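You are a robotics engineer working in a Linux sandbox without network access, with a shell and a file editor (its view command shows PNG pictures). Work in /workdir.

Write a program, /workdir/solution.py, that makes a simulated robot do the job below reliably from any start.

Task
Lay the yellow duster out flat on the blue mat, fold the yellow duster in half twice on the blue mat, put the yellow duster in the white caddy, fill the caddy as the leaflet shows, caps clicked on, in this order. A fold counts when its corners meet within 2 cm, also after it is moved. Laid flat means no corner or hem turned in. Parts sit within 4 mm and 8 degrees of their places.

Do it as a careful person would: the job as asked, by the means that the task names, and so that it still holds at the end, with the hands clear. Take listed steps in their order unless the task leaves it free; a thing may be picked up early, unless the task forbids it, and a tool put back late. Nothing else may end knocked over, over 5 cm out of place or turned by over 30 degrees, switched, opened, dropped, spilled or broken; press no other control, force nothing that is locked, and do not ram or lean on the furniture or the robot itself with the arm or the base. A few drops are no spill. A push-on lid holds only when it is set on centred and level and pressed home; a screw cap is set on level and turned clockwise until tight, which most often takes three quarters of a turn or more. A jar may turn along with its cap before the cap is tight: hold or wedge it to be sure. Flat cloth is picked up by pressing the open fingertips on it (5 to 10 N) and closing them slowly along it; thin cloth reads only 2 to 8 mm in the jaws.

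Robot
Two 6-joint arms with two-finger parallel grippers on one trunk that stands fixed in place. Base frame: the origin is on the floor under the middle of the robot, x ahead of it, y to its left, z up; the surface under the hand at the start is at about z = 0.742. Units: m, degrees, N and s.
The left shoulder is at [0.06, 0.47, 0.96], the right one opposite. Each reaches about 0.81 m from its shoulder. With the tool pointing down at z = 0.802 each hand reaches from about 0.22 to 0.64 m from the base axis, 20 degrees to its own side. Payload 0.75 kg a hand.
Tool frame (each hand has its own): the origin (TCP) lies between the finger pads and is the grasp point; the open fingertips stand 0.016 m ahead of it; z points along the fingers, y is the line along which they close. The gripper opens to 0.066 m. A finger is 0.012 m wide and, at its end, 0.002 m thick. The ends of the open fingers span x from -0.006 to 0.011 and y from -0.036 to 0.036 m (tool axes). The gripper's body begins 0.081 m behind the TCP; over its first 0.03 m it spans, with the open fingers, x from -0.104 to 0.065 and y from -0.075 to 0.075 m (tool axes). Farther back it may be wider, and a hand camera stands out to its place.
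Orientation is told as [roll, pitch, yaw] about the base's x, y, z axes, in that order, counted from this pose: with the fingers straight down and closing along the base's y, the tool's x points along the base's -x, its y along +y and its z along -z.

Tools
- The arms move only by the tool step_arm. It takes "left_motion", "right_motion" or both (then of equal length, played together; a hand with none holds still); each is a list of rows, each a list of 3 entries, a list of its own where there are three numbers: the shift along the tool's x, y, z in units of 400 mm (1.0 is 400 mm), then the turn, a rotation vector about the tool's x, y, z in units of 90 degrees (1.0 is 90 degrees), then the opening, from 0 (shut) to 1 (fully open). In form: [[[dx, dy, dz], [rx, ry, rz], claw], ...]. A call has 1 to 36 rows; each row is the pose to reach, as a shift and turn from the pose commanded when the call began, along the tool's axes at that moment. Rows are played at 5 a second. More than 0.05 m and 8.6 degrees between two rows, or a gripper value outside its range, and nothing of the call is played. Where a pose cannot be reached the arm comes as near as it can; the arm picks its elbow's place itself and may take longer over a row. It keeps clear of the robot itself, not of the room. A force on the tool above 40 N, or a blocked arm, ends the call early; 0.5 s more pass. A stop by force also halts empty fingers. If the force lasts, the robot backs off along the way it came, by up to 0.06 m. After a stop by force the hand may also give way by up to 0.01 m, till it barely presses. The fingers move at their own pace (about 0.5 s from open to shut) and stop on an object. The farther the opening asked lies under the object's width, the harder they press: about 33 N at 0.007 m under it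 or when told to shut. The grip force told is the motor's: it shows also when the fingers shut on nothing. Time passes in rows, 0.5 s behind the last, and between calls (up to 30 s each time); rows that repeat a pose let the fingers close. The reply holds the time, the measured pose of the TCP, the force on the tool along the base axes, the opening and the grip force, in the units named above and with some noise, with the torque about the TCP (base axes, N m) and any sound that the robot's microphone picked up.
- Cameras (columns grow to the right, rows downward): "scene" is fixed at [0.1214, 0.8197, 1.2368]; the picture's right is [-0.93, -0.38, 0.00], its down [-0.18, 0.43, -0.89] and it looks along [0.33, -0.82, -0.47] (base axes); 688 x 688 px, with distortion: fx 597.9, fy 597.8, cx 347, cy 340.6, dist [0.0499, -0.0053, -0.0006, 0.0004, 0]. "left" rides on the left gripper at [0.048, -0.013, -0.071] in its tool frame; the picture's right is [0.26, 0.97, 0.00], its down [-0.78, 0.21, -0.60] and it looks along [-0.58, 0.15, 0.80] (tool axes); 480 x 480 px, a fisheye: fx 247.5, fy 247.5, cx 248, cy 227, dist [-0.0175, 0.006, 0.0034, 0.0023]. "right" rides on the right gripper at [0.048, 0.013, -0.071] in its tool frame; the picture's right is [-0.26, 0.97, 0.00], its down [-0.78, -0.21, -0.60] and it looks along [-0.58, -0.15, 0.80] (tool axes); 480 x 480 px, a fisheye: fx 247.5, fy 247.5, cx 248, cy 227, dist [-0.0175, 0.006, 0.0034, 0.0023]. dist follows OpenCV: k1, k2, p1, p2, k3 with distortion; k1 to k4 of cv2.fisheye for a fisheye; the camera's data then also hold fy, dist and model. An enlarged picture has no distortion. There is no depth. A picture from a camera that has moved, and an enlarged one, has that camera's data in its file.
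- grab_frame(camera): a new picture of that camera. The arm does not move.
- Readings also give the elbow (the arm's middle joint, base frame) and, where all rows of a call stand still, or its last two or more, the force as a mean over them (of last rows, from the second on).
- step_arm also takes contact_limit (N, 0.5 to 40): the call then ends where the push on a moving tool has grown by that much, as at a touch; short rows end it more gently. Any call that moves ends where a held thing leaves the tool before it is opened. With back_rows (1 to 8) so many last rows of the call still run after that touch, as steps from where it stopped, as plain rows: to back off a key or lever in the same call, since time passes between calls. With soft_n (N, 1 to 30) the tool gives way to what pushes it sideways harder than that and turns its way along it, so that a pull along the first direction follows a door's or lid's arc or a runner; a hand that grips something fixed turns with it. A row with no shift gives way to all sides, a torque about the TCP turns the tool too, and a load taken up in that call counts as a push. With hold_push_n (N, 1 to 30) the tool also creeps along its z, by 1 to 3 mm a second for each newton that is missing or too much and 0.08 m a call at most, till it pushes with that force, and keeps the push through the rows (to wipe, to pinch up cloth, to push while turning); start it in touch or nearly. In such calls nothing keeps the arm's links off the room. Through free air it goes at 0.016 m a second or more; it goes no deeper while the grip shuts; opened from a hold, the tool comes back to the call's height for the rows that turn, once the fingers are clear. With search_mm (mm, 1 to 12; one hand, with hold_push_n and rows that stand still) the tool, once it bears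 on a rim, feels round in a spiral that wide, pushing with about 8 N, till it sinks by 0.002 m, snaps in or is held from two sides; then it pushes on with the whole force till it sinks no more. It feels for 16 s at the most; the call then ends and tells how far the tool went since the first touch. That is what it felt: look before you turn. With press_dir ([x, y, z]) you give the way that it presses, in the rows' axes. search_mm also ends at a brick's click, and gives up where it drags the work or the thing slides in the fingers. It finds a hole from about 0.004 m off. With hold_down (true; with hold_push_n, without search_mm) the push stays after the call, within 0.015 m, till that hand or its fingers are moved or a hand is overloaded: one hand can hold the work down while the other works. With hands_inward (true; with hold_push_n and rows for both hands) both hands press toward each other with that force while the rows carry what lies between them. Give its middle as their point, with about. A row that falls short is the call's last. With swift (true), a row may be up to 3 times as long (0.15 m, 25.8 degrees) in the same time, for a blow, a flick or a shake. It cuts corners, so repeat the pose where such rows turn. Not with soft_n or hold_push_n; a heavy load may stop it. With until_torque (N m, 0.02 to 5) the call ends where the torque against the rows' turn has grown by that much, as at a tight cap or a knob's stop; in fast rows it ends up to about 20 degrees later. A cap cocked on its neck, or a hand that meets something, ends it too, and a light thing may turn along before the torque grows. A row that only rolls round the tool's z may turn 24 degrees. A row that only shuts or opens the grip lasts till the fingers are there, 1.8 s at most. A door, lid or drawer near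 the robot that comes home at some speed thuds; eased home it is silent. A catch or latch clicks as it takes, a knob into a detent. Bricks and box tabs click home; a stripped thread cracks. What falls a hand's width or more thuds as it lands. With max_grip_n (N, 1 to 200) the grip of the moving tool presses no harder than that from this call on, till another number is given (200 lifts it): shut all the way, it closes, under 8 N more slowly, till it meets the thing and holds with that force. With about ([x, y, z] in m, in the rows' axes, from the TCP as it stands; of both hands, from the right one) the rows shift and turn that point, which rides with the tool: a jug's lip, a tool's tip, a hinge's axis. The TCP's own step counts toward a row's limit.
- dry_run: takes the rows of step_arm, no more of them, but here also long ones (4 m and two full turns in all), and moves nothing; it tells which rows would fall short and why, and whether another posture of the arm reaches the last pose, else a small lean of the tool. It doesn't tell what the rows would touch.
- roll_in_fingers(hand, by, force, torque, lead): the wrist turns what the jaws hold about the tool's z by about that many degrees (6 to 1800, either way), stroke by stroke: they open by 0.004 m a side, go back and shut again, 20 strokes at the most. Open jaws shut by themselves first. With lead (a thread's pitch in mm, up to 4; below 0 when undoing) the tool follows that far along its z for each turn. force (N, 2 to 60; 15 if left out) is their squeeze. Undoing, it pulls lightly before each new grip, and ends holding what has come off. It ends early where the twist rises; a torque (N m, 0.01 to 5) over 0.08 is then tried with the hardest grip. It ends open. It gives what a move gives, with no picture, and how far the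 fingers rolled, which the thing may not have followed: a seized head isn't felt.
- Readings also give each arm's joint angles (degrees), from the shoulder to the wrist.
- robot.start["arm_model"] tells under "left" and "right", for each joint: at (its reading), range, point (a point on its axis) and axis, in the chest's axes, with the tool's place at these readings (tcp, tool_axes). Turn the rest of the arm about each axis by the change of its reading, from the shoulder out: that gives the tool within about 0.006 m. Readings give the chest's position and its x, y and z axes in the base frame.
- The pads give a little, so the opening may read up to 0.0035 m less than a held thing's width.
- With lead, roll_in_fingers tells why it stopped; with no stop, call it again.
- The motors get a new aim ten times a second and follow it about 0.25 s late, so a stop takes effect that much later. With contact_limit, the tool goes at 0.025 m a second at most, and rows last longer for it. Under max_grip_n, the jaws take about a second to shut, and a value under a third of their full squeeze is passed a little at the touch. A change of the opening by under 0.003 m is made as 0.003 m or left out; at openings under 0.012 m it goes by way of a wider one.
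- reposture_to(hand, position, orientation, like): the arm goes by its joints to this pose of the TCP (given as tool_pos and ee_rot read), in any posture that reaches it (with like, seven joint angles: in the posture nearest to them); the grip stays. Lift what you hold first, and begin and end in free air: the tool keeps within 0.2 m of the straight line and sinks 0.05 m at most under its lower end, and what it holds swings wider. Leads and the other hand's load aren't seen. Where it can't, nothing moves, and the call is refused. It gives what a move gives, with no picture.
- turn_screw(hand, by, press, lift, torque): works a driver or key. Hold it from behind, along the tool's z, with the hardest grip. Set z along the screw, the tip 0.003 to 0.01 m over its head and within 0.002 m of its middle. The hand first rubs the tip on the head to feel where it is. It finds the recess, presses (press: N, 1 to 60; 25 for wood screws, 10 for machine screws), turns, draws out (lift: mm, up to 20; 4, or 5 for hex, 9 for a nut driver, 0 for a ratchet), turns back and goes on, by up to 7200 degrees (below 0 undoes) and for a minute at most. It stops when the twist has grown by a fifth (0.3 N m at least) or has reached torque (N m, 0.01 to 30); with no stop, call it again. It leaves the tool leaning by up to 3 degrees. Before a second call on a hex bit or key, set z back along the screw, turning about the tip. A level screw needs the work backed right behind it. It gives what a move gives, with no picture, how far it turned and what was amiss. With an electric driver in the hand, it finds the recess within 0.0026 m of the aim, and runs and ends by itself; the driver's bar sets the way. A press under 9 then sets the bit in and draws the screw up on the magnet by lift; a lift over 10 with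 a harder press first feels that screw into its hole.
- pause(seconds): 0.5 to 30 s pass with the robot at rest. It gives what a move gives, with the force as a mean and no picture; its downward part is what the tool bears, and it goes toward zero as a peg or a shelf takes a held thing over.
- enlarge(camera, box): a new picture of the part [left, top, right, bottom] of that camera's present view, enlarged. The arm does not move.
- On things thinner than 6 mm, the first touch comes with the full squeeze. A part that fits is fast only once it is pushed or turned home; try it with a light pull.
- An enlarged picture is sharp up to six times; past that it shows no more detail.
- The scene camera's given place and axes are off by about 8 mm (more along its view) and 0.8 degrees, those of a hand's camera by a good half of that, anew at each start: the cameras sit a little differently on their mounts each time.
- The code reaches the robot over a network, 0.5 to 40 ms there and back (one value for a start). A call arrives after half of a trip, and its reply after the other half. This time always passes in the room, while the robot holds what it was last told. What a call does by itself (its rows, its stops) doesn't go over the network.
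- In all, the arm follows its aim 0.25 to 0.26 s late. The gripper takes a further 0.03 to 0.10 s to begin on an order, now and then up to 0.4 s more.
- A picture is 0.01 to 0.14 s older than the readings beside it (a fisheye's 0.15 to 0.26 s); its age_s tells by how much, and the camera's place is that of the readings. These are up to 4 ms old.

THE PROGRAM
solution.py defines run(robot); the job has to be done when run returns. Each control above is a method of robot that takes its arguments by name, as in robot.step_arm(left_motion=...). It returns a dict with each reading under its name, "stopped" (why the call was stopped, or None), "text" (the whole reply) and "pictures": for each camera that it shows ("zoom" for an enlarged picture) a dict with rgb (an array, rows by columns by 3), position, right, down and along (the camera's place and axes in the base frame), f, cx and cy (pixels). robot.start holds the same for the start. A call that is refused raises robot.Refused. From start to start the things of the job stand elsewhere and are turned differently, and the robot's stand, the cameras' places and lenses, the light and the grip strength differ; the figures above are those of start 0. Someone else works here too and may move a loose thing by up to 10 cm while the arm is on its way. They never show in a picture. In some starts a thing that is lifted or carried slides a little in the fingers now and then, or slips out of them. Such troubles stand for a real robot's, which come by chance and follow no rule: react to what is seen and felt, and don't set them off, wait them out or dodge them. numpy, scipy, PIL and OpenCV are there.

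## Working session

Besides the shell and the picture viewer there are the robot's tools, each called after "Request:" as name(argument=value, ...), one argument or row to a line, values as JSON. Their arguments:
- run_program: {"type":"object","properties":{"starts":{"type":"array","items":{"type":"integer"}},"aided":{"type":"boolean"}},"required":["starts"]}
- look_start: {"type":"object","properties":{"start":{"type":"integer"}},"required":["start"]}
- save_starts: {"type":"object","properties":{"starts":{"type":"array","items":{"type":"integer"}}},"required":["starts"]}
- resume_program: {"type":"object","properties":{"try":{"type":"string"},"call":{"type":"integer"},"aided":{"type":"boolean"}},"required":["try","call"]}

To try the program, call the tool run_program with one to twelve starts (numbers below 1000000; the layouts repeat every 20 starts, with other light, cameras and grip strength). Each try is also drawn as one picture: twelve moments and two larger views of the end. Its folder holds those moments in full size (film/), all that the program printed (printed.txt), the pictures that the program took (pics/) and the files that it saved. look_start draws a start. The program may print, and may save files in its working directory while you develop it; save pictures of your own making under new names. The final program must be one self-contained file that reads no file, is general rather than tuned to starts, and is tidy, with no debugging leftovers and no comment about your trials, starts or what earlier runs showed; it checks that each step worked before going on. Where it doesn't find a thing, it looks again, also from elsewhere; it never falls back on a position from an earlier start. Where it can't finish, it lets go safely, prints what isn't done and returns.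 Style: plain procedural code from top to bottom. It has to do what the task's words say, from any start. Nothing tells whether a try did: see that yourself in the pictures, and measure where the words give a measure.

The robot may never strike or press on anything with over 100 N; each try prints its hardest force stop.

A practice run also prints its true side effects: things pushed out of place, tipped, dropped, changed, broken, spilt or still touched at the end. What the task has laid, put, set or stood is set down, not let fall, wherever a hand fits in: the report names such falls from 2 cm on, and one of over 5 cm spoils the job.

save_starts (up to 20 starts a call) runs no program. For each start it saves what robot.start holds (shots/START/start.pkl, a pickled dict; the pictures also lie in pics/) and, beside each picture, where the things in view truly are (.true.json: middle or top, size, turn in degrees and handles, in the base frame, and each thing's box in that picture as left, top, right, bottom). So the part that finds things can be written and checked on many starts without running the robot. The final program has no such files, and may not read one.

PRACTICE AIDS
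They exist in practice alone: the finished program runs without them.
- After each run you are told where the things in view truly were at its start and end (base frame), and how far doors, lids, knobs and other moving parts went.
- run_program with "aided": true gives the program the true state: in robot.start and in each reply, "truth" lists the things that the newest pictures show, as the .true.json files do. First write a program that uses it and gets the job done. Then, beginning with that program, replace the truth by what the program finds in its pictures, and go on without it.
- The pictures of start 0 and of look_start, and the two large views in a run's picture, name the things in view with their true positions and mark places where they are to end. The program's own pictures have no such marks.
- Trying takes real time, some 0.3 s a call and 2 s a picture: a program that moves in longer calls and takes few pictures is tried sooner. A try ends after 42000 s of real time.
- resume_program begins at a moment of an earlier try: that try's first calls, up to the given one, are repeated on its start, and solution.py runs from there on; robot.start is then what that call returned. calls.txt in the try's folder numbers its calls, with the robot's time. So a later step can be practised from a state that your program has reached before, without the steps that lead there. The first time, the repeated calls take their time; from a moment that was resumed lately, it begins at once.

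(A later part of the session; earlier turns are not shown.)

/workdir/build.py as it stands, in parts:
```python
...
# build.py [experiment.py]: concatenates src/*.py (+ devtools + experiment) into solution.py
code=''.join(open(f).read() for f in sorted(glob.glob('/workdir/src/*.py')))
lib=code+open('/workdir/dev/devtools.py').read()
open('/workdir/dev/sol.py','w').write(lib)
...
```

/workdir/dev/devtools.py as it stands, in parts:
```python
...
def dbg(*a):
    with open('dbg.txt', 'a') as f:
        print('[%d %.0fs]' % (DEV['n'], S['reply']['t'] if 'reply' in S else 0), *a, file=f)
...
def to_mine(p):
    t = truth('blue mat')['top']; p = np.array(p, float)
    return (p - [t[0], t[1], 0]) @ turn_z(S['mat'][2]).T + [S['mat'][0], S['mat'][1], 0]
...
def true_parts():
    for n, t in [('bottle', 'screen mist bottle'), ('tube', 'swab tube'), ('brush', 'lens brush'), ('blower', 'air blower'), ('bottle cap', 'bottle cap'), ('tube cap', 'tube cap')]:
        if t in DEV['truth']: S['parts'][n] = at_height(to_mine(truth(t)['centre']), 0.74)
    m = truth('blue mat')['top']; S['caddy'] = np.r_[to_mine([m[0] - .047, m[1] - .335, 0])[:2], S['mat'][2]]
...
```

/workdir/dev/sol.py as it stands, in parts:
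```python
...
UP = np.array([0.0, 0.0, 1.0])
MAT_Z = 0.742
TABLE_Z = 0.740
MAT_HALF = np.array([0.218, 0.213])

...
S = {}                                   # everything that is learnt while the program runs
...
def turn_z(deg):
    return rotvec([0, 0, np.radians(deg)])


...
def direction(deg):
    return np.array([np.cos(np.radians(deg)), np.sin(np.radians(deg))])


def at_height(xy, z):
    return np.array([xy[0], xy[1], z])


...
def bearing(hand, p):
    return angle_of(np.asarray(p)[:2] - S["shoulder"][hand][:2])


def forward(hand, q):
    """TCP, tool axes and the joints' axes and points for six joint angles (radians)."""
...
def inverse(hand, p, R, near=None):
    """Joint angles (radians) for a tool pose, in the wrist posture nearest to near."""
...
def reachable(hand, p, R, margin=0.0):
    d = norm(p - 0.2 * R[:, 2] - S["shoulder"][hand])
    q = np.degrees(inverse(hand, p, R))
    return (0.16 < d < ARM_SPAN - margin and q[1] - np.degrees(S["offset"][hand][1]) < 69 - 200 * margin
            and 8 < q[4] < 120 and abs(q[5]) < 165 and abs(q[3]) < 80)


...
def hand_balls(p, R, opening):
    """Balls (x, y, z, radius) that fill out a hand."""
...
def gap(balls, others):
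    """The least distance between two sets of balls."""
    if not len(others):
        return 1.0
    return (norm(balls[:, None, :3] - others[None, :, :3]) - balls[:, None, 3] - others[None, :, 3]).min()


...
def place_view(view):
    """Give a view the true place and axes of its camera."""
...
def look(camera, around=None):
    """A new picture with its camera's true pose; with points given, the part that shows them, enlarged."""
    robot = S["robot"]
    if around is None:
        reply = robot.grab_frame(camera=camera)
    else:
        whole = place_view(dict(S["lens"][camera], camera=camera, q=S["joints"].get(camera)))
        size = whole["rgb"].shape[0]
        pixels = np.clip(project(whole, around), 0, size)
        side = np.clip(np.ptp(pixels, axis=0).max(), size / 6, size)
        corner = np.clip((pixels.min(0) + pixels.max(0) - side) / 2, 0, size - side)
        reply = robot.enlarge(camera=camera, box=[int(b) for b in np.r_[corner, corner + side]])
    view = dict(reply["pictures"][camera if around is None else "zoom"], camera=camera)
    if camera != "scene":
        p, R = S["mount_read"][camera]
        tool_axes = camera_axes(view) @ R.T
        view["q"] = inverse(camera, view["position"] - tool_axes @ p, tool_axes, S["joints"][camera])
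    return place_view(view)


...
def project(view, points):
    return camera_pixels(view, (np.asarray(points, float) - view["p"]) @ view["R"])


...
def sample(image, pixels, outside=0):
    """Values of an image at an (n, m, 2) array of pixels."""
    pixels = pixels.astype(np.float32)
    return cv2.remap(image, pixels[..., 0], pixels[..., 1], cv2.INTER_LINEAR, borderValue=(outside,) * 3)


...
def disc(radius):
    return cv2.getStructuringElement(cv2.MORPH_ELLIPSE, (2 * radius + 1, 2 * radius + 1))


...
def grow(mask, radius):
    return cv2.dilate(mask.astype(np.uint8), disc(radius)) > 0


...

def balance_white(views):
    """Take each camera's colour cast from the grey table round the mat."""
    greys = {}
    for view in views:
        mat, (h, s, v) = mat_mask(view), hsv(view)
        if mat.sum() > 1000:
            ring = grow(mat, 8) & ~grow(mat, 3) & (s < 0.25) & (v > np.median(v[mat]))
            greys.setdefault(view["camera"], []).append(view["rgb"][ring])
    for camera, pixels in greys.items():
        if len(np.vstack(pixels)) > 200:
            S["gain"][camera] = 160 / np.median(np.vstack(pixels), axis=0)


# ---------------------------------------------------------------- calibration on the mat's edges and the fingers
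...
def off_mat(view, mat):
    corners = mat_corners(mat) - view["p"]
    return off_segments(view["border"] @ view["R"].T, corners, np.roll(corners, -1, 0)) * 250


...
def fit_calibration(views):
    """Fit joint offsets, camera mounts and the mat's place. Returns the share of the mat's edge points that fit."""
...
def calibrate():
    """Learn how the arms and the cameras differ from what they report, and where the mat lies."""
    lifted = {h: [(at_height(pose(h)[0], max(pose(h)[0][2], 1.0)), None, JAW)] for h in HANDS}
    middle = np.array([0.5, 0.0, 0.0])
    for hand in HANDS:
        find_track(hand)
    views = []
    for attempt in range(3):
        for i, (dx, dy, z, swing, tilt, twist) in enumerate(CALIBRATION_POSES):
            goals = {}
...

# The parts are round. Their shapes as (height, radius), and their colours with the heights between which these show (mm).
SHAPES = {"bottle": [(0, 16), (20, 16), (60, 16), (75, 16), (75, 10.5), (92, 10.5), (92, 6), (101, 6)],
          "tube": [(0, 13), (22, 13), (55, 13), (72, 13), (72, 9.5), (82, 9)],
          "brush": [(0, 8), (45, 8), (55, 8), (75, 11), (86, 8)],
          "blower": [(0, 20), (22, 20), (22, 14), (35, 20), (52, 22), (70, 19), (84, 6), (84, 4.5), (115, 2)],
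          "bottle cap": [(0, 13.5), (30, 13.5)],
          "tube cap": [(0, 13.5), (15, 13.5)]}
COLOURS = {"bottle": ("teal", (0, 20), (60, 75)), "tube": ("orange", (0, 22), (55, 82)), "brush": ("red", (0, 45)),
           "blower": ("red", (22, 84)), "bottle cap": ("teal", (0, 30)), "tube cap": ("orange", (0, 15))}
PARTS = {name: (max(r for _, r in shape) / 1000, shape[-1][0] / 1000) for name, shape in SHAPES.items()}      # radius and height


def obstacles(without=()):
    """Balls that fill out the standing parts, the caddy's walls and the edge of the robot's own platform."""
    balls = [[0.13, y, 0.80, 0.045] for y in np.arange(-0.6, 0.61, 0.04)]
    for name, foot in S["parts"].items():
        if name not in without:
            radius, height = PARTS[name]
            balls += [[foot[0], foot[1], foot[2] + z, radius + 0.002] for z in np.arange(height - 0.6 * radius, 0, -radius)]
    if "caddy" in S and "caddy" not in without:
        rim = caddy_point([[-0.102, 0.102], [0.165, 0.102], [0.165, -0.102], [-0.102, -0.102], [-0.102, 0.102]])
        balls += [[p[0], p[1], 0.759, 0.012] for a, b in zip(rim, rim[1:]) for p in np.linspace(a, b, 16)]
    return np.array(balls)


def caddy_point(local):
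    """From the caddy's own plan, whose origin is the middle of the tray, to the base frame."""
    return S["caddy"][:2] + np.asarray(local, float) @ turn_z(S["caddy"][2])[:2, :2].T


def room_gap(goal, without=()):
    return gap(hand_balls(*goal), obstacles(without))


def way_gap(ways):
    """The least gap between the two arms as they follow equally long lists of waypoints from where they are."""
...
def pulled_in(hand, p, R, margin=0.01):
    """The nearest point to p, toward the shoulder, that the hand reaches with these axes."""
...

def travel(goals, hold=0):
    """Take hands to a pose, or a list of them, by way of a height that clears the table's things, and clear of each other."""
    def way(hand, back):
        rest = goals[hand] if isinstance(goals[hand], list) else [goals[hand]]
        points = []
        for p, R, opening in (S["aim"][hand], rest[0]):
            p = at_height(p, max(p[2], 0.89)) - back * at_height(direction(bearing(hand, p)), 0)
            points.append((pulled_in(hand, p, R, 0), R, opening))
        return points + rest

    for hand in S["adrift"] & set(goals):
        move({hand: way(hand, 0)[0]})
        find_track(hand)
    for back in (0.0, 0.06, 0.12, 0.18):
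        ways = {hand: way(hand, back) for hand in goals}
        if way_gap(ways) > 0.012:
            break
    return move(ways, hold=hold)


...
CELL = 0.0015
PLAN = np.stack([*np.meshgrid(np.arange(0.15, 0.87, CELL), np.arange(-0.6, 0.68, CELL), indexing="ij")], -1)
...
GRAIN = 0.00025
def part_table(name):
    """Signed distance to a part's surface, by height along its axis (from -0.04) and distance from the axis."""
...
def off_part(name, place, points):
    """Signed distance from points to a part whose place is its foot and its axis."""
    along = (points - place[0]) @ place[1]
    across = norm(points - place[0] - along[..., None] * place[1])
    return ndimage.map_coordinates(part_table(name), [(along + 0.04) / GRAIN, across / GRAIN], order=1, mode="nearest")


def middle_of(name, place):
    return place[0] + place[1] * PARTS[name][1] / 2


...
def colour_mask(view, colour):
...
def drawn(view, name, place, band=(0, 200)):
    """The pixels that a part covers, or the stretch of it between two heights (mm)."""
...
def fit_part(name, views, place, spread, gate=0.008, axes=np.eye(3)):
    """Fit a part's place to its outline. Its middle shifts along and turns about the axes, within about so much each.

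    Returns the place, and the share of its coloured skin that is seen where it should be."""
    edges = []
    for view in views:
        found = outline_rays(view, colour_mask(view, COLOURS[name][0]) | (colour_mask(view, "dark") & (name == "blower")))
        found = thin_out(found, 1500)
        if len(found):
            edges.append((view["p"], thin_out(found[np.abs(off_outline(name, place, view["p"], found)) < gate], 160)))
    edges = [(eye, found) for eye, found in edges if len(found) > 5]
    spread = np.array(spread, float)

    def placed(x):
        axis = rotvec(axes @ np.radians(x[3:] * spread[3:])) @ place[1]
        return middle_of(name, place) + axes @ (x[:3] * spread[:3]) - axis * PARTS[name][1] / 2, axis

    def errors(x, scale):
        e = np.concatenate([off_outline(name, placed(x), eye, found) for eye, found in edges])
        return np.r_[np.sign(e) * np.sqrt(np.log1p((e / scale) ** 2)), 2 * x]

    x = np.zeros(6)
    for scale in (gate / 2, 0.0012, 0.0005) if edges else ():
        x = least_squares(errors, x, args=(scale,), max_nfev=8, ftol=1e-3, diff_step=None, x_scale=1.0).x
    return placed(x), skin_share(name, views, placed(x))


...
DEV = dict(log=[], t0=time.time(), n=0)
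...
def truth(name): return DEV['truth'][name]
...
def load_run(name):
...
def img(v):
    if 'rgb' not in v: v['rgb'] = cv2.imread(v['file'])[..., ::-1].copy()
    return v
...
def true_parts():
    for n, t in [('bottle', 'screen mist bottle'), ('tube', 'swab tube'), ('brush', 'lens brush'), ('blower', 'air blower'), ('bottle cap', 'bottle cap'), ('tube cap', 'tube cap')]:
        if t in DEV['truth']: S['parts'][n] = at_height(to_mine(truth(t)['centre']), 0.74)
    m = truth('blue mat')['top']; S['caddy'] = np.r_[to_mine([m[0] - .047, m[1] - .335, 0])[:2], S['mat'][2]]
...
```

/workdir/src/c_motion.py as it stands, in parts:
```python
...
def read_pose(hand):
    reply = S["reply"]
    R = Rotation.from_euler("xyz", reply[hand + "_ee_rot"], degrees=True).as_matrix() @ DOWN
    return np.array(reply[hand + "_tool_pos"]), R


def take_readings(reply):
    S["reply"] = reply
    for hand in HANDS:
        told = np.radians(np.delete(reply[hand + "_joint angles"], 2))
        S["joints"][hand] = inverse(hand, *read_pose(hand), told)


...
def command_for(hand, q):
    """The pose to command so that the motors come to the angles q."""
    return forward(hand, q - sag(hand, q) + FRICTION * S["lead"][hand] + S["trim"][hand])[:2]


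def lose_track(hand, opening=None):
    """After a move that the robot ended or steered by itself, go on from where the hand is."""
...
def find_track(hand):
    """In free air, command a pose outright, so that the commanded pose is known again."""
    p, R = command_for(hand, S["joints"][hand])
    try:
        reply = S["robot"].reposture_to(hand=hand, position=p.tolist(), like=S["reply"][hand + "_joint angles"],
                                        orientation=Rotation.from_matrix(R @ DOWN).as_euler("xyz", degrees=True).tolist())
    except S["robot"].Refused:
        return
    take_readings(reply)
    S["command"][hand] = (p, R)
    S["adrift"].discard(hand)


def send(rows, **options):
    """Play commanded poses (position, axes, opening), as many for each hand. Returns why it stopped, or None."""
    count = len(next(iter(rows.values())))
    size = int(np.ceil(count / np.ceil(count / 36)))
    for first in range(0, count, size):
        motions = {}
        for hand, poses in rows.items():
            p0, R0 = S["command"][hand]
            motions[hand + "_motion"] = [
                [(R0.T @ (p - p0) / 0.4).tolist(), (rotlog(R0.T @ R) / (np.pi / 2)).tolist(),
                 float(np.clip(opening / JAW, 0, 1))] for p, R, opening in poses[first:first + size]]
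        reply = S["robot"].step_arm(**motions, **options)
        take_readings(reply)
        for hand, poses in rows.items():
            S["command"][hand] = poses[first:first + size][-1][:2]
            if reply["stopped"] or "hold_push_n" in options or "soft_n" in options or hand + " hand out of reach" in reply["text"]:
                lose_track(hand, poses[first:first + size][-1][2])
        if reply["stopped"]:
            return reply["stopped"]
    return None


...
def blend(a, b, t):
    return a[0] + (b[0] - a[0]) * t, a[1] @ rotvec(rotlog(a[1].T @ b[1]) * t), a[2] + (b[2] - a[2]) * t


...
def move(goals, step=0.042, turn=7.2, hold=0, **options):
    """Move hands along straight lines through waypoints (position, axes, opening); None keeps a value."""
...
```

View /workdir/v/a.png

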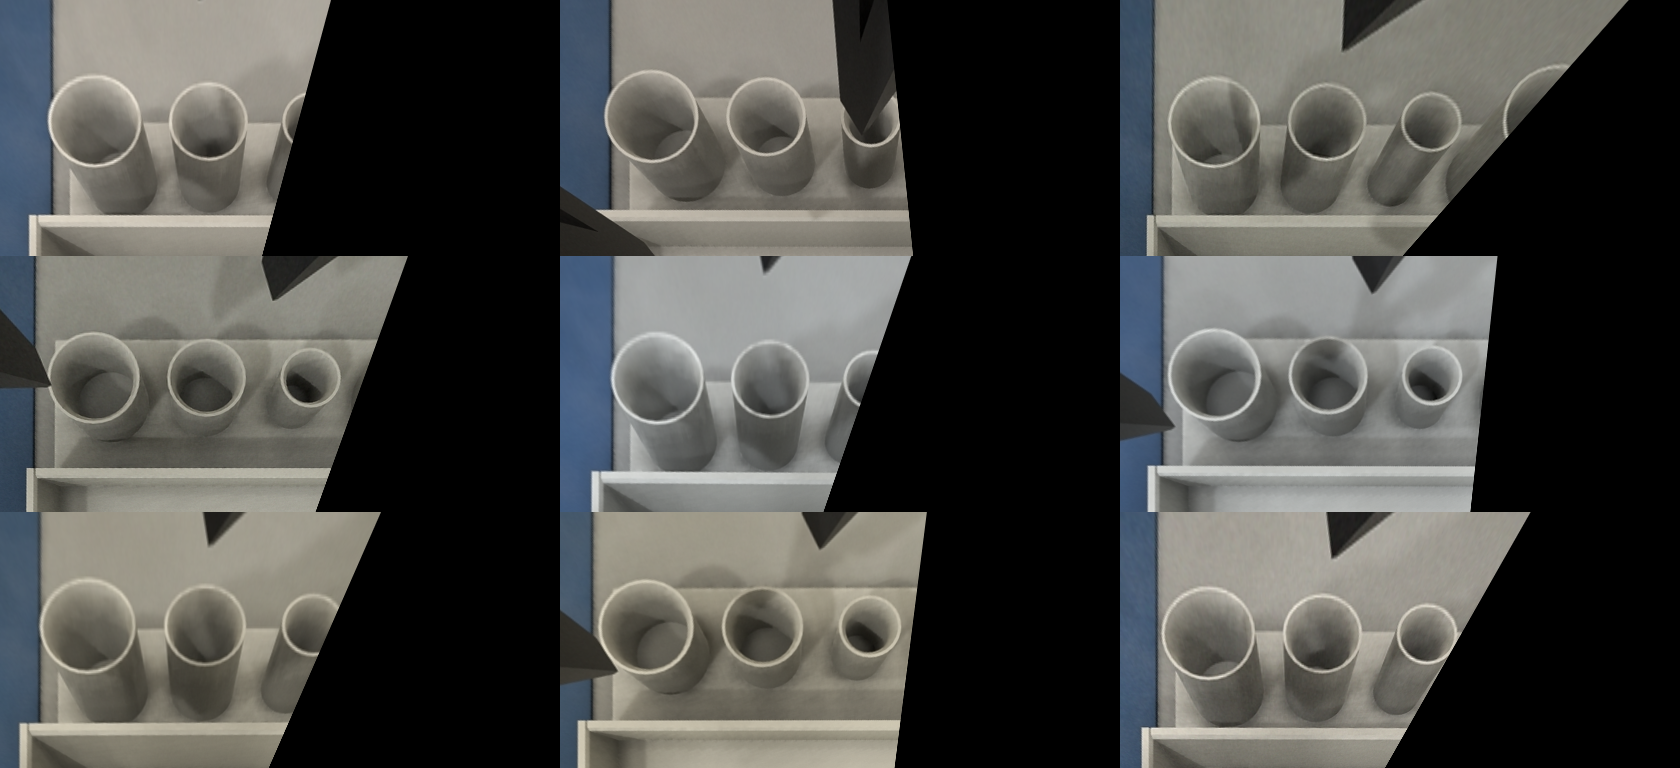

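```bash
cd /workdir; cat > dev/p7.py <<'E'
import sys; sys.path.insert(0,'/workdir/dev')
import sol
from sol import *
H=sol.MAT_HALF.copy()
for dx,dy in ((0,0),(.001,.001),(.002,.002),(0,.0015)):
  sol.MAT_HALF[:]=H+[dx,dy]; allr=[]; sh=[]
  for run in ['1301','1414','1518','1613','1719']:
    log,vs=load_run('027_start'+run); gain=S['gain']; S['gain']={}
    cal=[img(v) for v in vs[:15]]; f=fit_calibration(cal); S['gain']=gain
    e=np.concatenate([off_mat(v,S['mat']) for v in cal]); sh.append(np.median(np.abs(e)))
    DEV['truth']={}
    for l in log:
        for t in l.get('truth') or []: DEV['truth'][t['name']+('2' if t['name']=='white caddy' and 'centre' in t else '')]=t
    true_parts(); names=list(S['parts']); L=[place_view(img(v)) for v in vs if v['camera']=='left' and 'model' not in v][2:]
    r=[]
    for name,v in zip(names,L):
        pl,q=fit_part(name,[v],(S['parts'][name],UP),[.004,.004,.003,0,0,0])
        if q>.7: r.append((pl[0]-S['parts'][name])*1000)
    allr.append(np.median(r,0).round(1).tolist()+[(S['mat'][:2]-truth('blue mat')['top'][:2]).round(4).tolist()])
  print(dx,dy,np.round(sh,3),allr)
E
python3 dev/p7.py
```

```text
0 0 [0.228 0.277 0.23  0.241 0.244] [[-0.1, -2.4, -3.2, [-0.0024, 0.0037]], [3.4, -2.0, 0.6, [-0.0034, -0.0067]], [-0.2, -2.3, 0.1, [-0.0068, 0.0087]], [0.5, -1.6, -1.1, [0.0002, 0.005]], [1.4, -2.8, 0.2, [-0.0044, -0.003]]]
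0.001 0.001 [0.204 0.231 0.207 0.235 0.242] [[-1.4, -1.5, -2.3, [-0.0008, 0.0038]], [2.9, -1.2, 1.2, [-0.002, -0.0068]], [-1.3, -1.6, 1.0, [-0.0054, 0.0087]], [-0.5, -1.2, -0.9, [0.0015, 0.0052]], [0.3, -2.0, 1.1, [-0.003, -0.0029]]]
0.002 0.002 [0.212 0.207 0.202 0.242 0.264] [[-2.3, -0.8, -1.3, [0.0008, 0.0039]], [1.6, -0.5, 1.9, [-0.0007, -0.0069]], [-2.5, -0.7, 1.9, [-0.0038, 0.0087]], [-1.5, -0.7, -0.4, [0.0027, 0.0055]], [-0.8, -1.2, 2.1, [-0.0016, -0.003]]]
0 0.0015 [0.225 0.265 0.24  0.317 0.313] [[-0.8, -1.4, -2.1, [-0.003, 0.0042]], [3.6, -1.4, 1.3, [-0.0046, -0.0064]], [-0.8, -1.5, 1.0, [-0.0078, 0.0088]], [0.2, -0.8, -0.8, [-0.0016, 0.0046]], [1.3, -2.3, 1.0, [-0.0057, -0.0024]]]
```

```bash
cd /workdir; python3 - <<'E'
def sub(f,a,b):
    s=open('/workdir/src/'+f).read(); assert a in s,(f,a); open('/workdir/src/'+f,'w').write(s.replace(a,b))
sub('a_head.py',"MAT_HALF = np.array([0.218, 0.213])","MAT_HALF = np.array([0.2193, 0.2143])")
sub('c_motion.py','''            if reply["stopped"] or "hold_push_n" in options or "soft_n" in options or hand + " hand out of reach" in reply["text"]:
                lose_track(hand, poses[first:first + size][-1][2])
        if reply["stopped"]:
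            return reply["stopped"]
''','''            if stopped or "hold_push_n" in options:
                lose_track(hand, poses[first:first + size][-1][2])
        if stopped:
            return stopped
''')
sub('c_motion.py','''        take_readings(reply)
        for hand, poses in rows.items():
            S["command"]''','''        take_readings(reply)
        stopped = reply["stopped"] or ("out of reach" if "out of reach" in reply["text"] else None)
        for hand, poses in rows.items():
            S["command"]''')
sub('c_motion.py','''    """In free air, command a pose outright, so that the commanded pose is known again."""
    p, R = command_for(hand, S["joints"][hand])
    try:
        reply = S["robot"].reposture_to(hand=hand, position=p.tolist(), like=S["reply"][hand + "_joint angles"],
''','''    """In free air, command a pose outright, so that the commanded pose is known again and the wrist is not flipped."""
    q = inverse(hand, *read_pose(hand))
    p, R = command_for(hand, q)
    try:
        reply = S["robot"].reposture_to(hand=hand, position=p.tolist(), like=np.insert(np.degrees(q), 2, 0).tolist(),
''')
sub('d_camera.py','''    robot = S["robot"]
    if around is None:
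        reply = robot.grab_frame(camera=camera)
    else:
        whole = place_view(dict(S["lens"][camera], camera=camera, q=S["joints"].get(camera)))
        size = whole["rgb"].shape[0]
        pixels = np.clip(project(whole, around), 0, size)
        side = np.clip(np.ptp(pixels, axis=0).max(), size / 6, size)
        corner = np.clip((pixels.min(0) + pixels.max(0) - side) / 2, 0, size - side)
        reply = robot.enlarge(camera=camera, box=[int(b) for b in np.r_[corner, corner + side]])
    view = dict(reply["pictures"][camera if around is None else "zoom"], camera=camera)
''','''    side = size = S["lens"][camera]["rgb"].shape[0]
    if around is not None:
        pixels = np.clip(project(place_view(dict(S["lens"][camera], camera=camera, q=S["joints"].get(camera))), around), 0, size)
        side = np.clip(np.ptp(pixels, axis=0).max(), size / 6, size)
    if side < 0.75 * size:
        corner = np.clip((pixels.min(0) + pixels.max(0) - side) / 2, 0, size - side)
        picture = S["robot"].enlarge(camera=camera, box=[int(b) for b in np.r_[corner, corner + side]])["pictures"]["zoom"]
    else:
        picture = S["robot"].grab_frame(camera=camera)["pictures"][camera]
    view = dict(picture, camera=camera)
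''')
sub('d_camera.py','''            S["gain"][camera] = 160 / np.median(np.vstack(pixels), axis=0)''','''            S["gain"][camera] = 160 / np.median(np.vstack(pixels), axis=0)
    for view in views:
        del view["hsv"]''')
sub('e_calib.py','''            balance_white(views)
            return
''','''            balance_white(views)
            return views
''')
sub('e_calib.py','''and where the mat lies."""''','''and where the mat lies. Returns the pictures."""''')
s=open('src/f_clear.py').read()
a=s.index('# The parts are round'); b=s.index('def caddy_point')
s=s[:a]+'''# The parts are round. Their shapes as (height, radius), and their colours with the heights between which these show (mm).
SHAPES = {"bottle": [(0, 15.7), (20, 15.7), (60, 15.7), (74, 15.7), (75, 15), (75, 10), (88, 10), (92, 7), (92, 6), (101, 6)],
          "tube": [(0, 12.7), (22, 12.7), (58, 12.7), (71, 12.7), (72, 12), (72, 9.6), (78.5, 9.6), (82, 8.3)],
          "brush": [(0, 8.6), (45, 8.6), (45, 7.5), (56, 7.5), (76, 10.7), (86, 7)],
          "blower": [(0, 20.7), (25, 20.7), (25, 15), (38, 20.8), (48, 21.9), (56, 21.3), (70, 17), (78, 11), (83, 4.5), (115, 1.7)],
          "bottle cap": [(0, 13.3), (29.4, 13.3), (30, 12.7)],
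          "tube cap": [(0, 13.3), (14.6, 13.3), (15.2, 12.7)]}
COLOURS = {"bottle": ("teal", (0, 20), (60, 75)), "tube": ("orange", (0, 22), (58, 82)), "brush": ("red", (0, 45)),
           "blower": ("red", (25, 83)), "bottle cap": ("teal", (0, 30)), "tube cap": ("orange", (0, 16))}
PARTS = {name: (max(r for _, r in shape) / 1000, shape[-1][0] / 1000) for name, shape in SHAPES.items()}      # radius and height


def part_balls(name, place):
    radius, height = PARTS[name]
    return np.array([[*(place[0] + z * place[1]), radius + 0.002] for z in np.arange(height - 0.6 * radius, 0, -radius)])


def fixed_balls():
    """Balls along the edge of the robot's own platform, and over the face of the leaflet behind the mat."""
    x, y = S["mat"][0] + MAT_HALF[0], S["mat"][1]
    return np.array([[0.13, across, 0.80, 0.045] for across in np.arange(-0.6, 0.61, 0.04)]
                    + [[x + 0.045 + 0.55 * z, y + across, TABLE_Z + z, 0.025] for across in np.arange(-0.16, 0.161, 0.04) for z in np.arange(0, 0.2, 0.035)])


def obstacles():
    """Balls that fill out what is fixed, the parts and the caddy's walls."""
    balls = [fixed_balls()] + [part_balls(name, place) for name, place in S["parts"].items()]
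    if "caddy" in S:
        rim = caddy_point([[-0.102, 0.102], [0.165, 0.102], [0.165, -0.102], [-0.102, -0.102], [-0.102, 0.102]])
        balls.append([[p[0], p[1], 0.759, 0.012] for a, b in zip(rim, rim[1:]) for p in np.linspace(a, b, 16)])
    return np.vstack(balls)


'''+s[b:]
s=s.replace('''def room_gap(goal, without=()):
    return gap(hand_balls(*goal), obstacles(without))''','''def room_gap(goal):
    return gap(hand_balls(*goal), obstacles())''')
a=s.index('def travel')
s=s[:a]+'''def glide(hand, start, end):
    """Waypoints from one pose to another along which the joints move evenly, so that the wrist never straightens and flips."""
    a, b = inverse(hand, *start[:2]), inverse(hand, *end[:2])
    points = []
    for t in (0.25, 0.5, 0.75):
        straight = blend(start, end, t)
        p, R = forward(hand, a + t * (b - a))[:2]
        points.append(straight if reachable(hand, *straight[:2]) else (at_height(p, max(p[2], straight[0][2])), R, straight[2]))
    return points + [end]


def travel(goals, hold=0):
    """Take hands to a pose, or a list of them, by way of a height that clears the table's things, and clear of each other."""
    def way(hand, back):
        rest = goals[hand] if isinstance(goals[hand], list) else [goals[hand]]
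        points = []
        for p, R, opening in (S["aim"][hand], rest[0]):
            p = at_height(p, max(p[2], 0.895)) - back * at_height(direction(bearing(hand, p)), 0)
            while inverse(hand, p, R)[4] < np.radians(10) and p[2] < 1.1:
                p = p + 0.01 * UP
            points.append((pulled_in(hand, p, R, 0), R, opening))
        return points[:1] + glide(hand, *points) + rest

    for attempt in range(2):
        for hand in S["adrift"] & set(goals):
            move({hand: way(hand, 0)[0]})
            find_track(hand)
        for back in (0.0, 0.06, 0.12, 0.18):
            ways = {hand: way(hand, back) for hand in goals}
            if way_gap(ways) > 0.012:
                break
        if not move(ways, hold=hold):
            return
'''
open('src/f_clear.py','w').write(s)
sub('k_partsee.py','''    return ndimage.map_coordinates(part_table(name), [(along + 0.04) / GRAIN, across / GRAIN], order=1, mode="nearest")''',
'''    beyond = np.hypot(np.maximum(0, np.abs(along - 0.06) - 0.1), np.maximum(0, across - 0.06))
    return ndimage.map_coordinates(part_table(name), [(along + 0.04) / GRAIN, across / GRAIN], order=1, mode="nearest") + beyond''')
sub('k_partsee.py',", diff_step=None, x_scale=1.0","")
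s=open('src/k_partsee.py').read()
s+='''

def ground_at(xy):
    """The height of what a thing stands on there."""
    return MAT_Z if (np.abs(xy[:2] - S["mat"][:2]) < MAT_HALF).all() else TABLE_Z


def locate_parts(views, names):
    """Search the table for parts, and enter those that are found."""
    plan = PLAN[::2, ::2]
    levels = np.arange(0.006, 0.08, 0.008)
    pixels = [[project(view, np.dstack([plan, np.full(plan.shape[:2], TABLE_Z + z)])) for view in views] for z in levels]
    for name in sorted(names, key=lambda name: -PARTS[name][0] * PARTS[name][1]):
        colour, *bands = COLOURS[name]
        signs = []
        for view in views:
            taken = [drawn(view, other, place) for other, place in S["parts"].items() if other != name]
            free = ~grow(np.any(taken, axis=0), 1) if taken else True
            signs.append(((colour_mask(view, colour) - 0.7 * colour_mask(view, "plain")) * free).astype(np.float32))
        score = np.mean([sample(sign, at) for z, level in zip(levels, pixels) if any(a + 3 < 1000 * z < b - 2 for a, b in bands)
                         for sign, at in zip(signs, level)], axis=0)
        score = cv2.GaussianBlur(score, (0, 0), 1.5)
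        xy = plan[np.unravel_index(score.argmax(), score.shape)]
        place, share = fit_part(name, views, (at_height(xy, ground_at(xy)), UP), (0.005, 0.005, 0, 0, 0, 0))
        dbg('located', name, round(float(score.max()), 2), round(share, 2), off_truth(name, place))  #DBG
        if score.max() > 0.1 and share > 0.7:
            S["parts"][name] = place
        else:
            S["parts"].pop(name, None)


# ---------------------------------------------------------------- seeing the caddy

WELLS = {"bottle": (0.079, 0.0191), "tube": (0.030, 0.0163), "brush": (-0.015, 0.0123), "blower": (-0.071, 0.0243)}      # across, radius
WELL_ROW = 0.149                         # from the middle of the tray
TRAY_HALF = 0.102
RIM_Z, FLOOR_Z = 0.770, 0.745


def rim_points(wells, tray):
    """Points along the rims of some wells, and of the tray if asked, with the directions across them, in the caddy's plan."""
    ring = direction(np.arange(0, 360, 10)).T
    points, across = [[WELL_ROW, WELLS[name][0]] + WELLS[name][1] * ring for name in wells], [ring for _ in wells]
    for side in direction(np.arange(0, 360, 90)).T if tray else []:
        points.append((TRAY_HALF + 0.002) * side + np.outer(np.linspace(-0.1, 0.1, 30), side[::-1]))
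        across.append(np.tile(side * 1.8, (30, 1)))
    return np.vstack(points), np.vstack(across)


def brightness(view):
    return cv2.GaussianBlur(view["rgb"].astype(np.float32), (0, 0), 0.7).min(2) * np.float32(np.mean(S["gain"].get(view["camera"], 1)))


def fit_caddy(views, caddy, wells, tray, steps):
    """Fit the caddy's place, turn and height to its bright rims. Returns these, and how much the rims stand out."""
    points, across = rim_points(wells, tray)
    lines = np.array([points + o * across for o in (-0.002, 0, 0.002)])
    pivot = points.mean(0)
    images = [brightness(view) for view in views]
    shifts = np.stack(np.meshgrid(*[np.arange(-2, 3)] * 2, *[np.arange(-1, 2)]), -1).reshape(-1, 3)
    best = np.r_[caddy[:2] + turn_z(caddy[2])[:2, :2] @ pivot, caddy[2], RIM_Z]
    for step in steps:
        tries = best + step * (shifts[:, [0, 1, 2, 2]] * ([1, 1, 500, 0] if tray else [1, 1, 0, 1]))
        places = np.array([np.dstack([t[:2] + (lines - pivot) @ turn_z(t[2])[:2, :2].T, np.full(lines.shape[:2], t[3])]) for t in tries])
        scores = np.zeros(len(tries))
        for view, image in zip(views, images):
            seen = sample(image, project(view, places.reshape(3 * len(tries), -1, 3))).reshape(len(tries), 3, -1)
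            scores += np.clip(seen[:, 1] - np.maximum(seen[:, 0], seen[:, 2]), -8, 30).mean(1) / len(views)
        pick = (scores - 0.3 * ((tries[:, 3] - RIM_Z) / 0.002) ** 2).argmax()
        best = tries[pick]
    return np.r_[best[:2] - turn_z(best[2])[:2, :2] @ pivot, best[2:]], scores[pick]


def locate_caddy(views):
    """Search the table for the caddy, and enter it if it is found."""
    ridges = 0
    for view in views:
        flat = sample(brightness(view), project(view, np.dstack([PLAN, np.full(PLAN.shape[:2], RIM_Z)])))
        ridges = ridges + np.minimum(cv2.morphologyEx(flat, cv2.MORPH_TOPHAT, disc(3)), 25)
    ridges = cv2.GaussianBlur(ridges, (0, 0), 1) - cv2.GaussianBlur(ridges, (0, 0), 5)
    found = []
    for turn in np.arange(-30, 31, 2.0):
        stencil = np.zeros((281, 281), np.float32)
        np.add.at(stencil, tuple(np.round(rim_points(WELLS, True)[0] @ turn_z(turn)[:2, :2].T / CELL + 140).astype(int).T), 1)
        score = cv2.filter2D(ridges, -1, stencil, borderType=cv2.BORDER_CONSTANT)
        found.append((score.max(), *PLAN[np.unravel_index(score.argmax(), score.shape)], turn))
    caddy, score = fit_caddy(views, np.array(max(found)[1:]), WELLS, True, (0.001, 0.001, 0.0005, 0.0005))
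    dbg('caddy', (caddy - np.r_[S['mat'] + [-.047, -.335, 0], RIM_Z]).round(4), round(score, 1))  #DBG
    if score > 2:
        S["caddy"] = caddy[:3]
    return score > 2
'''
open('src/k_partsee.py','w').write(s)
s=open('dev/devtools.py').read()
s=s.replace("S['parts'][n] = at_height(to_mine(truth(t)['centre']), 0.74)","S['parts'][n] = (at_height(to_mine(truth(t)['centre']), 0.74), UP)")
s+='''
TN = {'bottle': 'screen mist bottle', 'tube': 'swab tube', 'brush': 'lens brush', 'blower': 'air blower', 'bottle cap': 'bottle cap', 'tube cap': 'tube cap'}
def off_truth(name, place):
    t = DEV.get('truth', {}).get(TN[name])
    if not t or 'blue mat' not in DEV['truth']: return ''
    return 'err %s tilt %.1f/%s' % (((middle_of(name, place) - to_mine(t['centre'])) * 1000).round(1).tolist(), np.degrees(np.arccos(min(1, place[1][2]))), t.get('tilt'))
def load_truth(log):
    DEV['truth'] = {}
    for l in log:
        for t in l.get('truth') or []: DEV['truth'].setdefault(t['name'] + ('2' if t['name'] == 'white caddy' and 'centre' in t else ''), t)
'''
open('dev/devtools.py','w').write(s)
E
python3 build.py dev/e8.py
cat > dev/p8.py <<'E'
import sys,glob; sys.path.insert(0,'/workdir/dev')
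import sol
from sol import *
out=[]
sol.dbg=lambda *a: out.append(' '.join(map(str,a[1:])).split(' tilt')[0].replace('err','').replace('bottle','bo').replace('tube','tu'))
for d in sorted(glob.glob('/workdir/runs/027*'))+sorted(glob.glob('/workdir/runs/010*')):
    log,vs=load_run(d.split('/')[-1]); load_truth(log); S['parts']={}
    cal=[img(v) for v in vs[:15]]; t=time.time(); out.clear()
    locate_parts([v for v in cal if v['camera']!='right'],list(PARTS)); t1=time.time()
    locate_caddy([v for v in cal if v['camera']=='right'])
    print(d[-4:],'%.1f %.1f'%(t1-t,time.time()-t1),' | '.join(out))
E
python3 dev/p8.py
```

```text
1200 1.6 0.7 blower 0.55 0.93  [-0.8, -4.3, 0.5] | bo 0.36 0.67  [-2.2, -3.8, 0.5] | tu 0.72 0.69  [-1.7, -2.8, 0.0] | brush 0.16 0.39  [-2.1, -3.7, 0.0] | bo cap 0.8 0.74  [-1.3, -2.7, 0.0] | tu cap 0.82 0.67  [203.0, -45.5, 0.6] | [-0.0022  0.0041 -0.3663  0.    ] 3.8
1301 1.6 0.7 blower 0.69 0.94  [2.4, -0.7, 0.5] | bo 0.8 0.68  [1.1, -1.1, 0.5] | tu 0.64 0.84  [3.1, -0.7, 0.0] | brush 0.27 0.41  [3.4, 0.5, 0.0] | bo cap 0.89 0.8  [0.6, -2.0, 0.0] | tu cap 0.85 0.84  [0.1, -1.3, 0.6] | [ 0.0009  0.0034 -0.0312  0.    ] 5.1
1414 1.4 0.7 blower 0.69 0.93  [1.8, -2.1, 0.5] | bo 0.28 0.47  [-6.1, -6.6, 0.5] | tu 0.62 0.83  [-5.4, -3.3, 0.0] | brush 0.53 0.52  [-3.2, -3.1, 0.0] | bo cap 0.48 0.55  [-4.2, -3.3, 0.0] | tu cap 0.6 0.82  [2.1, -0.9, 0.6] | [-0.0031  0.005   0.1539  0.    ] 3.4
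1518 1.6 0.7 blower 1.0 0.96  [0.9, -2.0, 0.5] | bo 0.74 0.7  [0.7, -2.5, 0.5] | tu 0.82 0.88  [1.8, -1.9, 0.0] | brush 0.61 0.57  [1.6, -1.4, 0.0] | bo cap 0.86 0.8  [0.9, -2.0, 0.0] | tu cap 0.73 0.65  [0.1, -2.5, 0.6] | [0.0049 0.003  0.0699 0.    ] 3.2
1613 1.5 0.7 blower 0.47 0.87  [-0.1, -3.2, 0.5] | bo 0.67 0.72  [0.5, -1.7, 0.5] | tu 0.67 0.64  [1.4, -2.4, 0.0] | brush 0.47 0.6  [0.6, -0.8, 0.0] | bo cap 0.39 0.66  [4.1, -0.7, 0.0] | tu cap 0.75 0.6  [121.8, 13.8, 0.6] | [ 0.0028  0.004  -0.4657  0.    ] 2.7
1719 1.5 0.7 blower 0.59 0.96  [1.4, -1.1, 0.5] | bo 0.88 0.78  [1.0, -2.8, 0.5] | tu 0.56 0.78  [2.8, -2.6, 0.0] | brush 0.13 0.55  [1.6, -4.3, 0.0] | bo cap 0.73 0.79  [3.1, -1.2, 0.0] | tu cap 0.95 0.87  [1.7, -2.2, 0.6] | [-0.0006  0.0048 -0.3295  0.    ] 3.5
t101 1.7 0.8 blower 0.69 0.94  [0.2, -1.2, 0.5] | bo 0.81 0.66  [1.7, -0.9, 0.5] | tu 0.63 0.83  [1.8, -0.6, 0.0] | brush 0.24 0.38  [7.2, 4.4, 0.0] | bo cap 0.88 0.77  [0.5, -1.9, 0.0] | tu cap 0.85 0.83  [0.4, -1.1, 0.6] | [ 0.0018  0.0039 -0.0317  0.    ] 3.4
1019 1.6 0.7 blower 0.52 0.8  [-8.4, -3.3, 0.5] | bo 0.81 0.74  [0.2, -2.3, 0.5] | tu 0.61 0.82  [-0.6, -3.7, 0.0] | brush 0.2 0.61  [1.4, -2.9, 0.0] | bo cap 0.73 0.79  [-0.1, -2.6, 0.0] | tu cap 0.97 0.86  [1.1, -2.5, 0.6] | [-0.0005  0.0037 -0.2144  0.    ] 3.8
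1115 1.7 0.8 blower 0.67 0.86  [-14.4, -6.3, 0.5] | bo 0.57 0.36  [1.3, -1.4, 0.5] | tu 0.5 0.7  [2.2, -0.3, 0.0] | brush 0.34 0.38  [3.4, -0.8, 0.0] | bo cap 0.39 0.32  [96.1, -146.1, 0.0] | tu cap 0.61 0.84  [0.7, -0.5, 0.6] | [-0.0004  0.0044 -0.2313  0.    ] 3.5
t212 1.5 0.8 blower 0.77 0.95  [1.8, -0.9, 0.5] | bo 0.72 0.52  [1.1, -1.1, 0.5] | tu 0.33 0.91  [5.2, 0.0, 0.0] | brush 0.46 0.48  [6.6, 0.9, 0.0] | bo cap 0.96 0.78  [1.0, -1.9, 0.0] | tu cap 0.87 0.86  [1.6, -1.4, 0.6] | [ 0.0013  0.0034 -0.2759  0.    ] 4.6
t300 1.5 0.8 blower 0.49 0.93  [-0.9, -3.7, 0.5] | bo 0.53 0.7  [-2.0, -3.1, 0.5] | tu 0.67 0.67  [-1.3, -2.7, 0.0] | brush 0.25 0.49  [-1.2, -4.2, 0.0] | bo cap 0.83 0.78  [-0.9, -2.6, 0.0] | tu cap 0.73 0.89  [0.7, -1.8, 0.6] | [-0.0012  0.0042 -0.2405  0.    ] 4.4
art4 1.7 0.8 blower 0.8 0.83  [0.2, -2.5, 0.5] | bo 0.68 0.59  [1.0, -2.1, 0.5] | tu 0.37 0.7  [1.7, -1.2, 0.0] | brush 0.41 0.49  [0.9, -1.0, 0.0] | bo cap 0.72 0.64  [-29.2, -93.2, 0.0] | tu cap 0.38 0.73  [1.9, -2.2, 0.6] | [ 0.0019  0.0036 -0.0768  0.    ] 3.7
t403 1.5 0.7 blower 0.4 0.95  [3.0, -1.3, 0.5] | bo 0.68 0.52  [1.2, -0.9, 0.5] | tu 0.69 0.77  [2.6, 0.5, 0.0] | brush 0.38 0.41  [2.3, -0.2, 0.0] | bo cap 0.72 0.71  [1.4, 0.1, 0.0] | tu cap 0.73 0.86  [0.6, -0.5, 0.6] | [ 0.0017  0.0042 -0.1649  0.    ] 2.8
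t505 1.6 0.8 blower 0.87 0.93  [1.2, -2.0, 0.5] | bo 0.9 0.73  [-0.3, -2.2, 0.5] | tu 0.53 0.86  [-0.1, -3.2, 0.0] | brush 0.33 0.54  [-0.6, -2.8, 0.0] | bo cap 0.69 0.76  [0.4, -2.7, 0.0] | tu cap 0.77 0.87  [1.2, -1.9, 0.6] | [-0.0005  0.004   0.0859  0.    ] 2.9
t606 1.5 0.8 blower 0.82 0.95  [-0.2, -2.3, 0.5] | bo 0.31 0.34  [2.9, 95.7, 0.5] | tu 0.53 0.71  [1.1, -1.7, 0.0] | brush 0.35 0.56  [1.1, -2.1, 0.0] | bo cap 0.59 0.69  [-0.7, -3.0, 0.0] | tu cap 0.8 0.88  [0.8, -2.0, 0.6] | [ 0.0029  0.0039 -0.2075  0.    ] 4.4
t707 1.7 0.8 blower 0.83 0.93  [1.7, -1.8, 0.5] | bo 0.66 0.7  [1.7, -1.4, 0.5] | tu 0.35 0.87  [1.7, -0.3, 0.0] | brush 0.55 0.55  [5.9, -0.5, 0.0] | bo cap 0.75 0.92  [-223.3, -101.8, 0.0] | tu cap 0.44 0.57  [0.8, -0.9, 0.6] | [ 0.0039  0.0034 -0.0667  0.    ] 4.0
t814 1.4 0.8 blower 0.61 0.95  [-1.2, -4.2, 0.5] | bo 0.31 0.54  [-4.1, -5.2, 0.5] | tu 0.64 0.8  [-5.9, -3.1, 0.0] | brush 0.62 0.55  [-3.7, -3.2, 0.0] | bo cap 0.55 0.68  [-1.0, -2.8, 0.0] | tu cap 0.7 0.87  [0.1, -1.8, 0.6] | [-0.0023  0.0048  0.0306  0.    ] 2.7
t917 1.5 0.8 blower 0.51 0.95  [1.9, -1.9, 0.5] | bo 0.74 0.49  [1.1, -1.8, 0.5] | tu 0.7 0.81  [0.7, -2.0, 0.0] | brush 0.51 0.57  [1.3, -1.8, 0.0] | bo cap 0.74 0.82  [2.1, -1.4, 0.0] | tu cap 0.11 0.64  [-301.1, -862.6, 0.6] | [-0.0012  0.0043 -0.2648  0.    ] 3.4
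```

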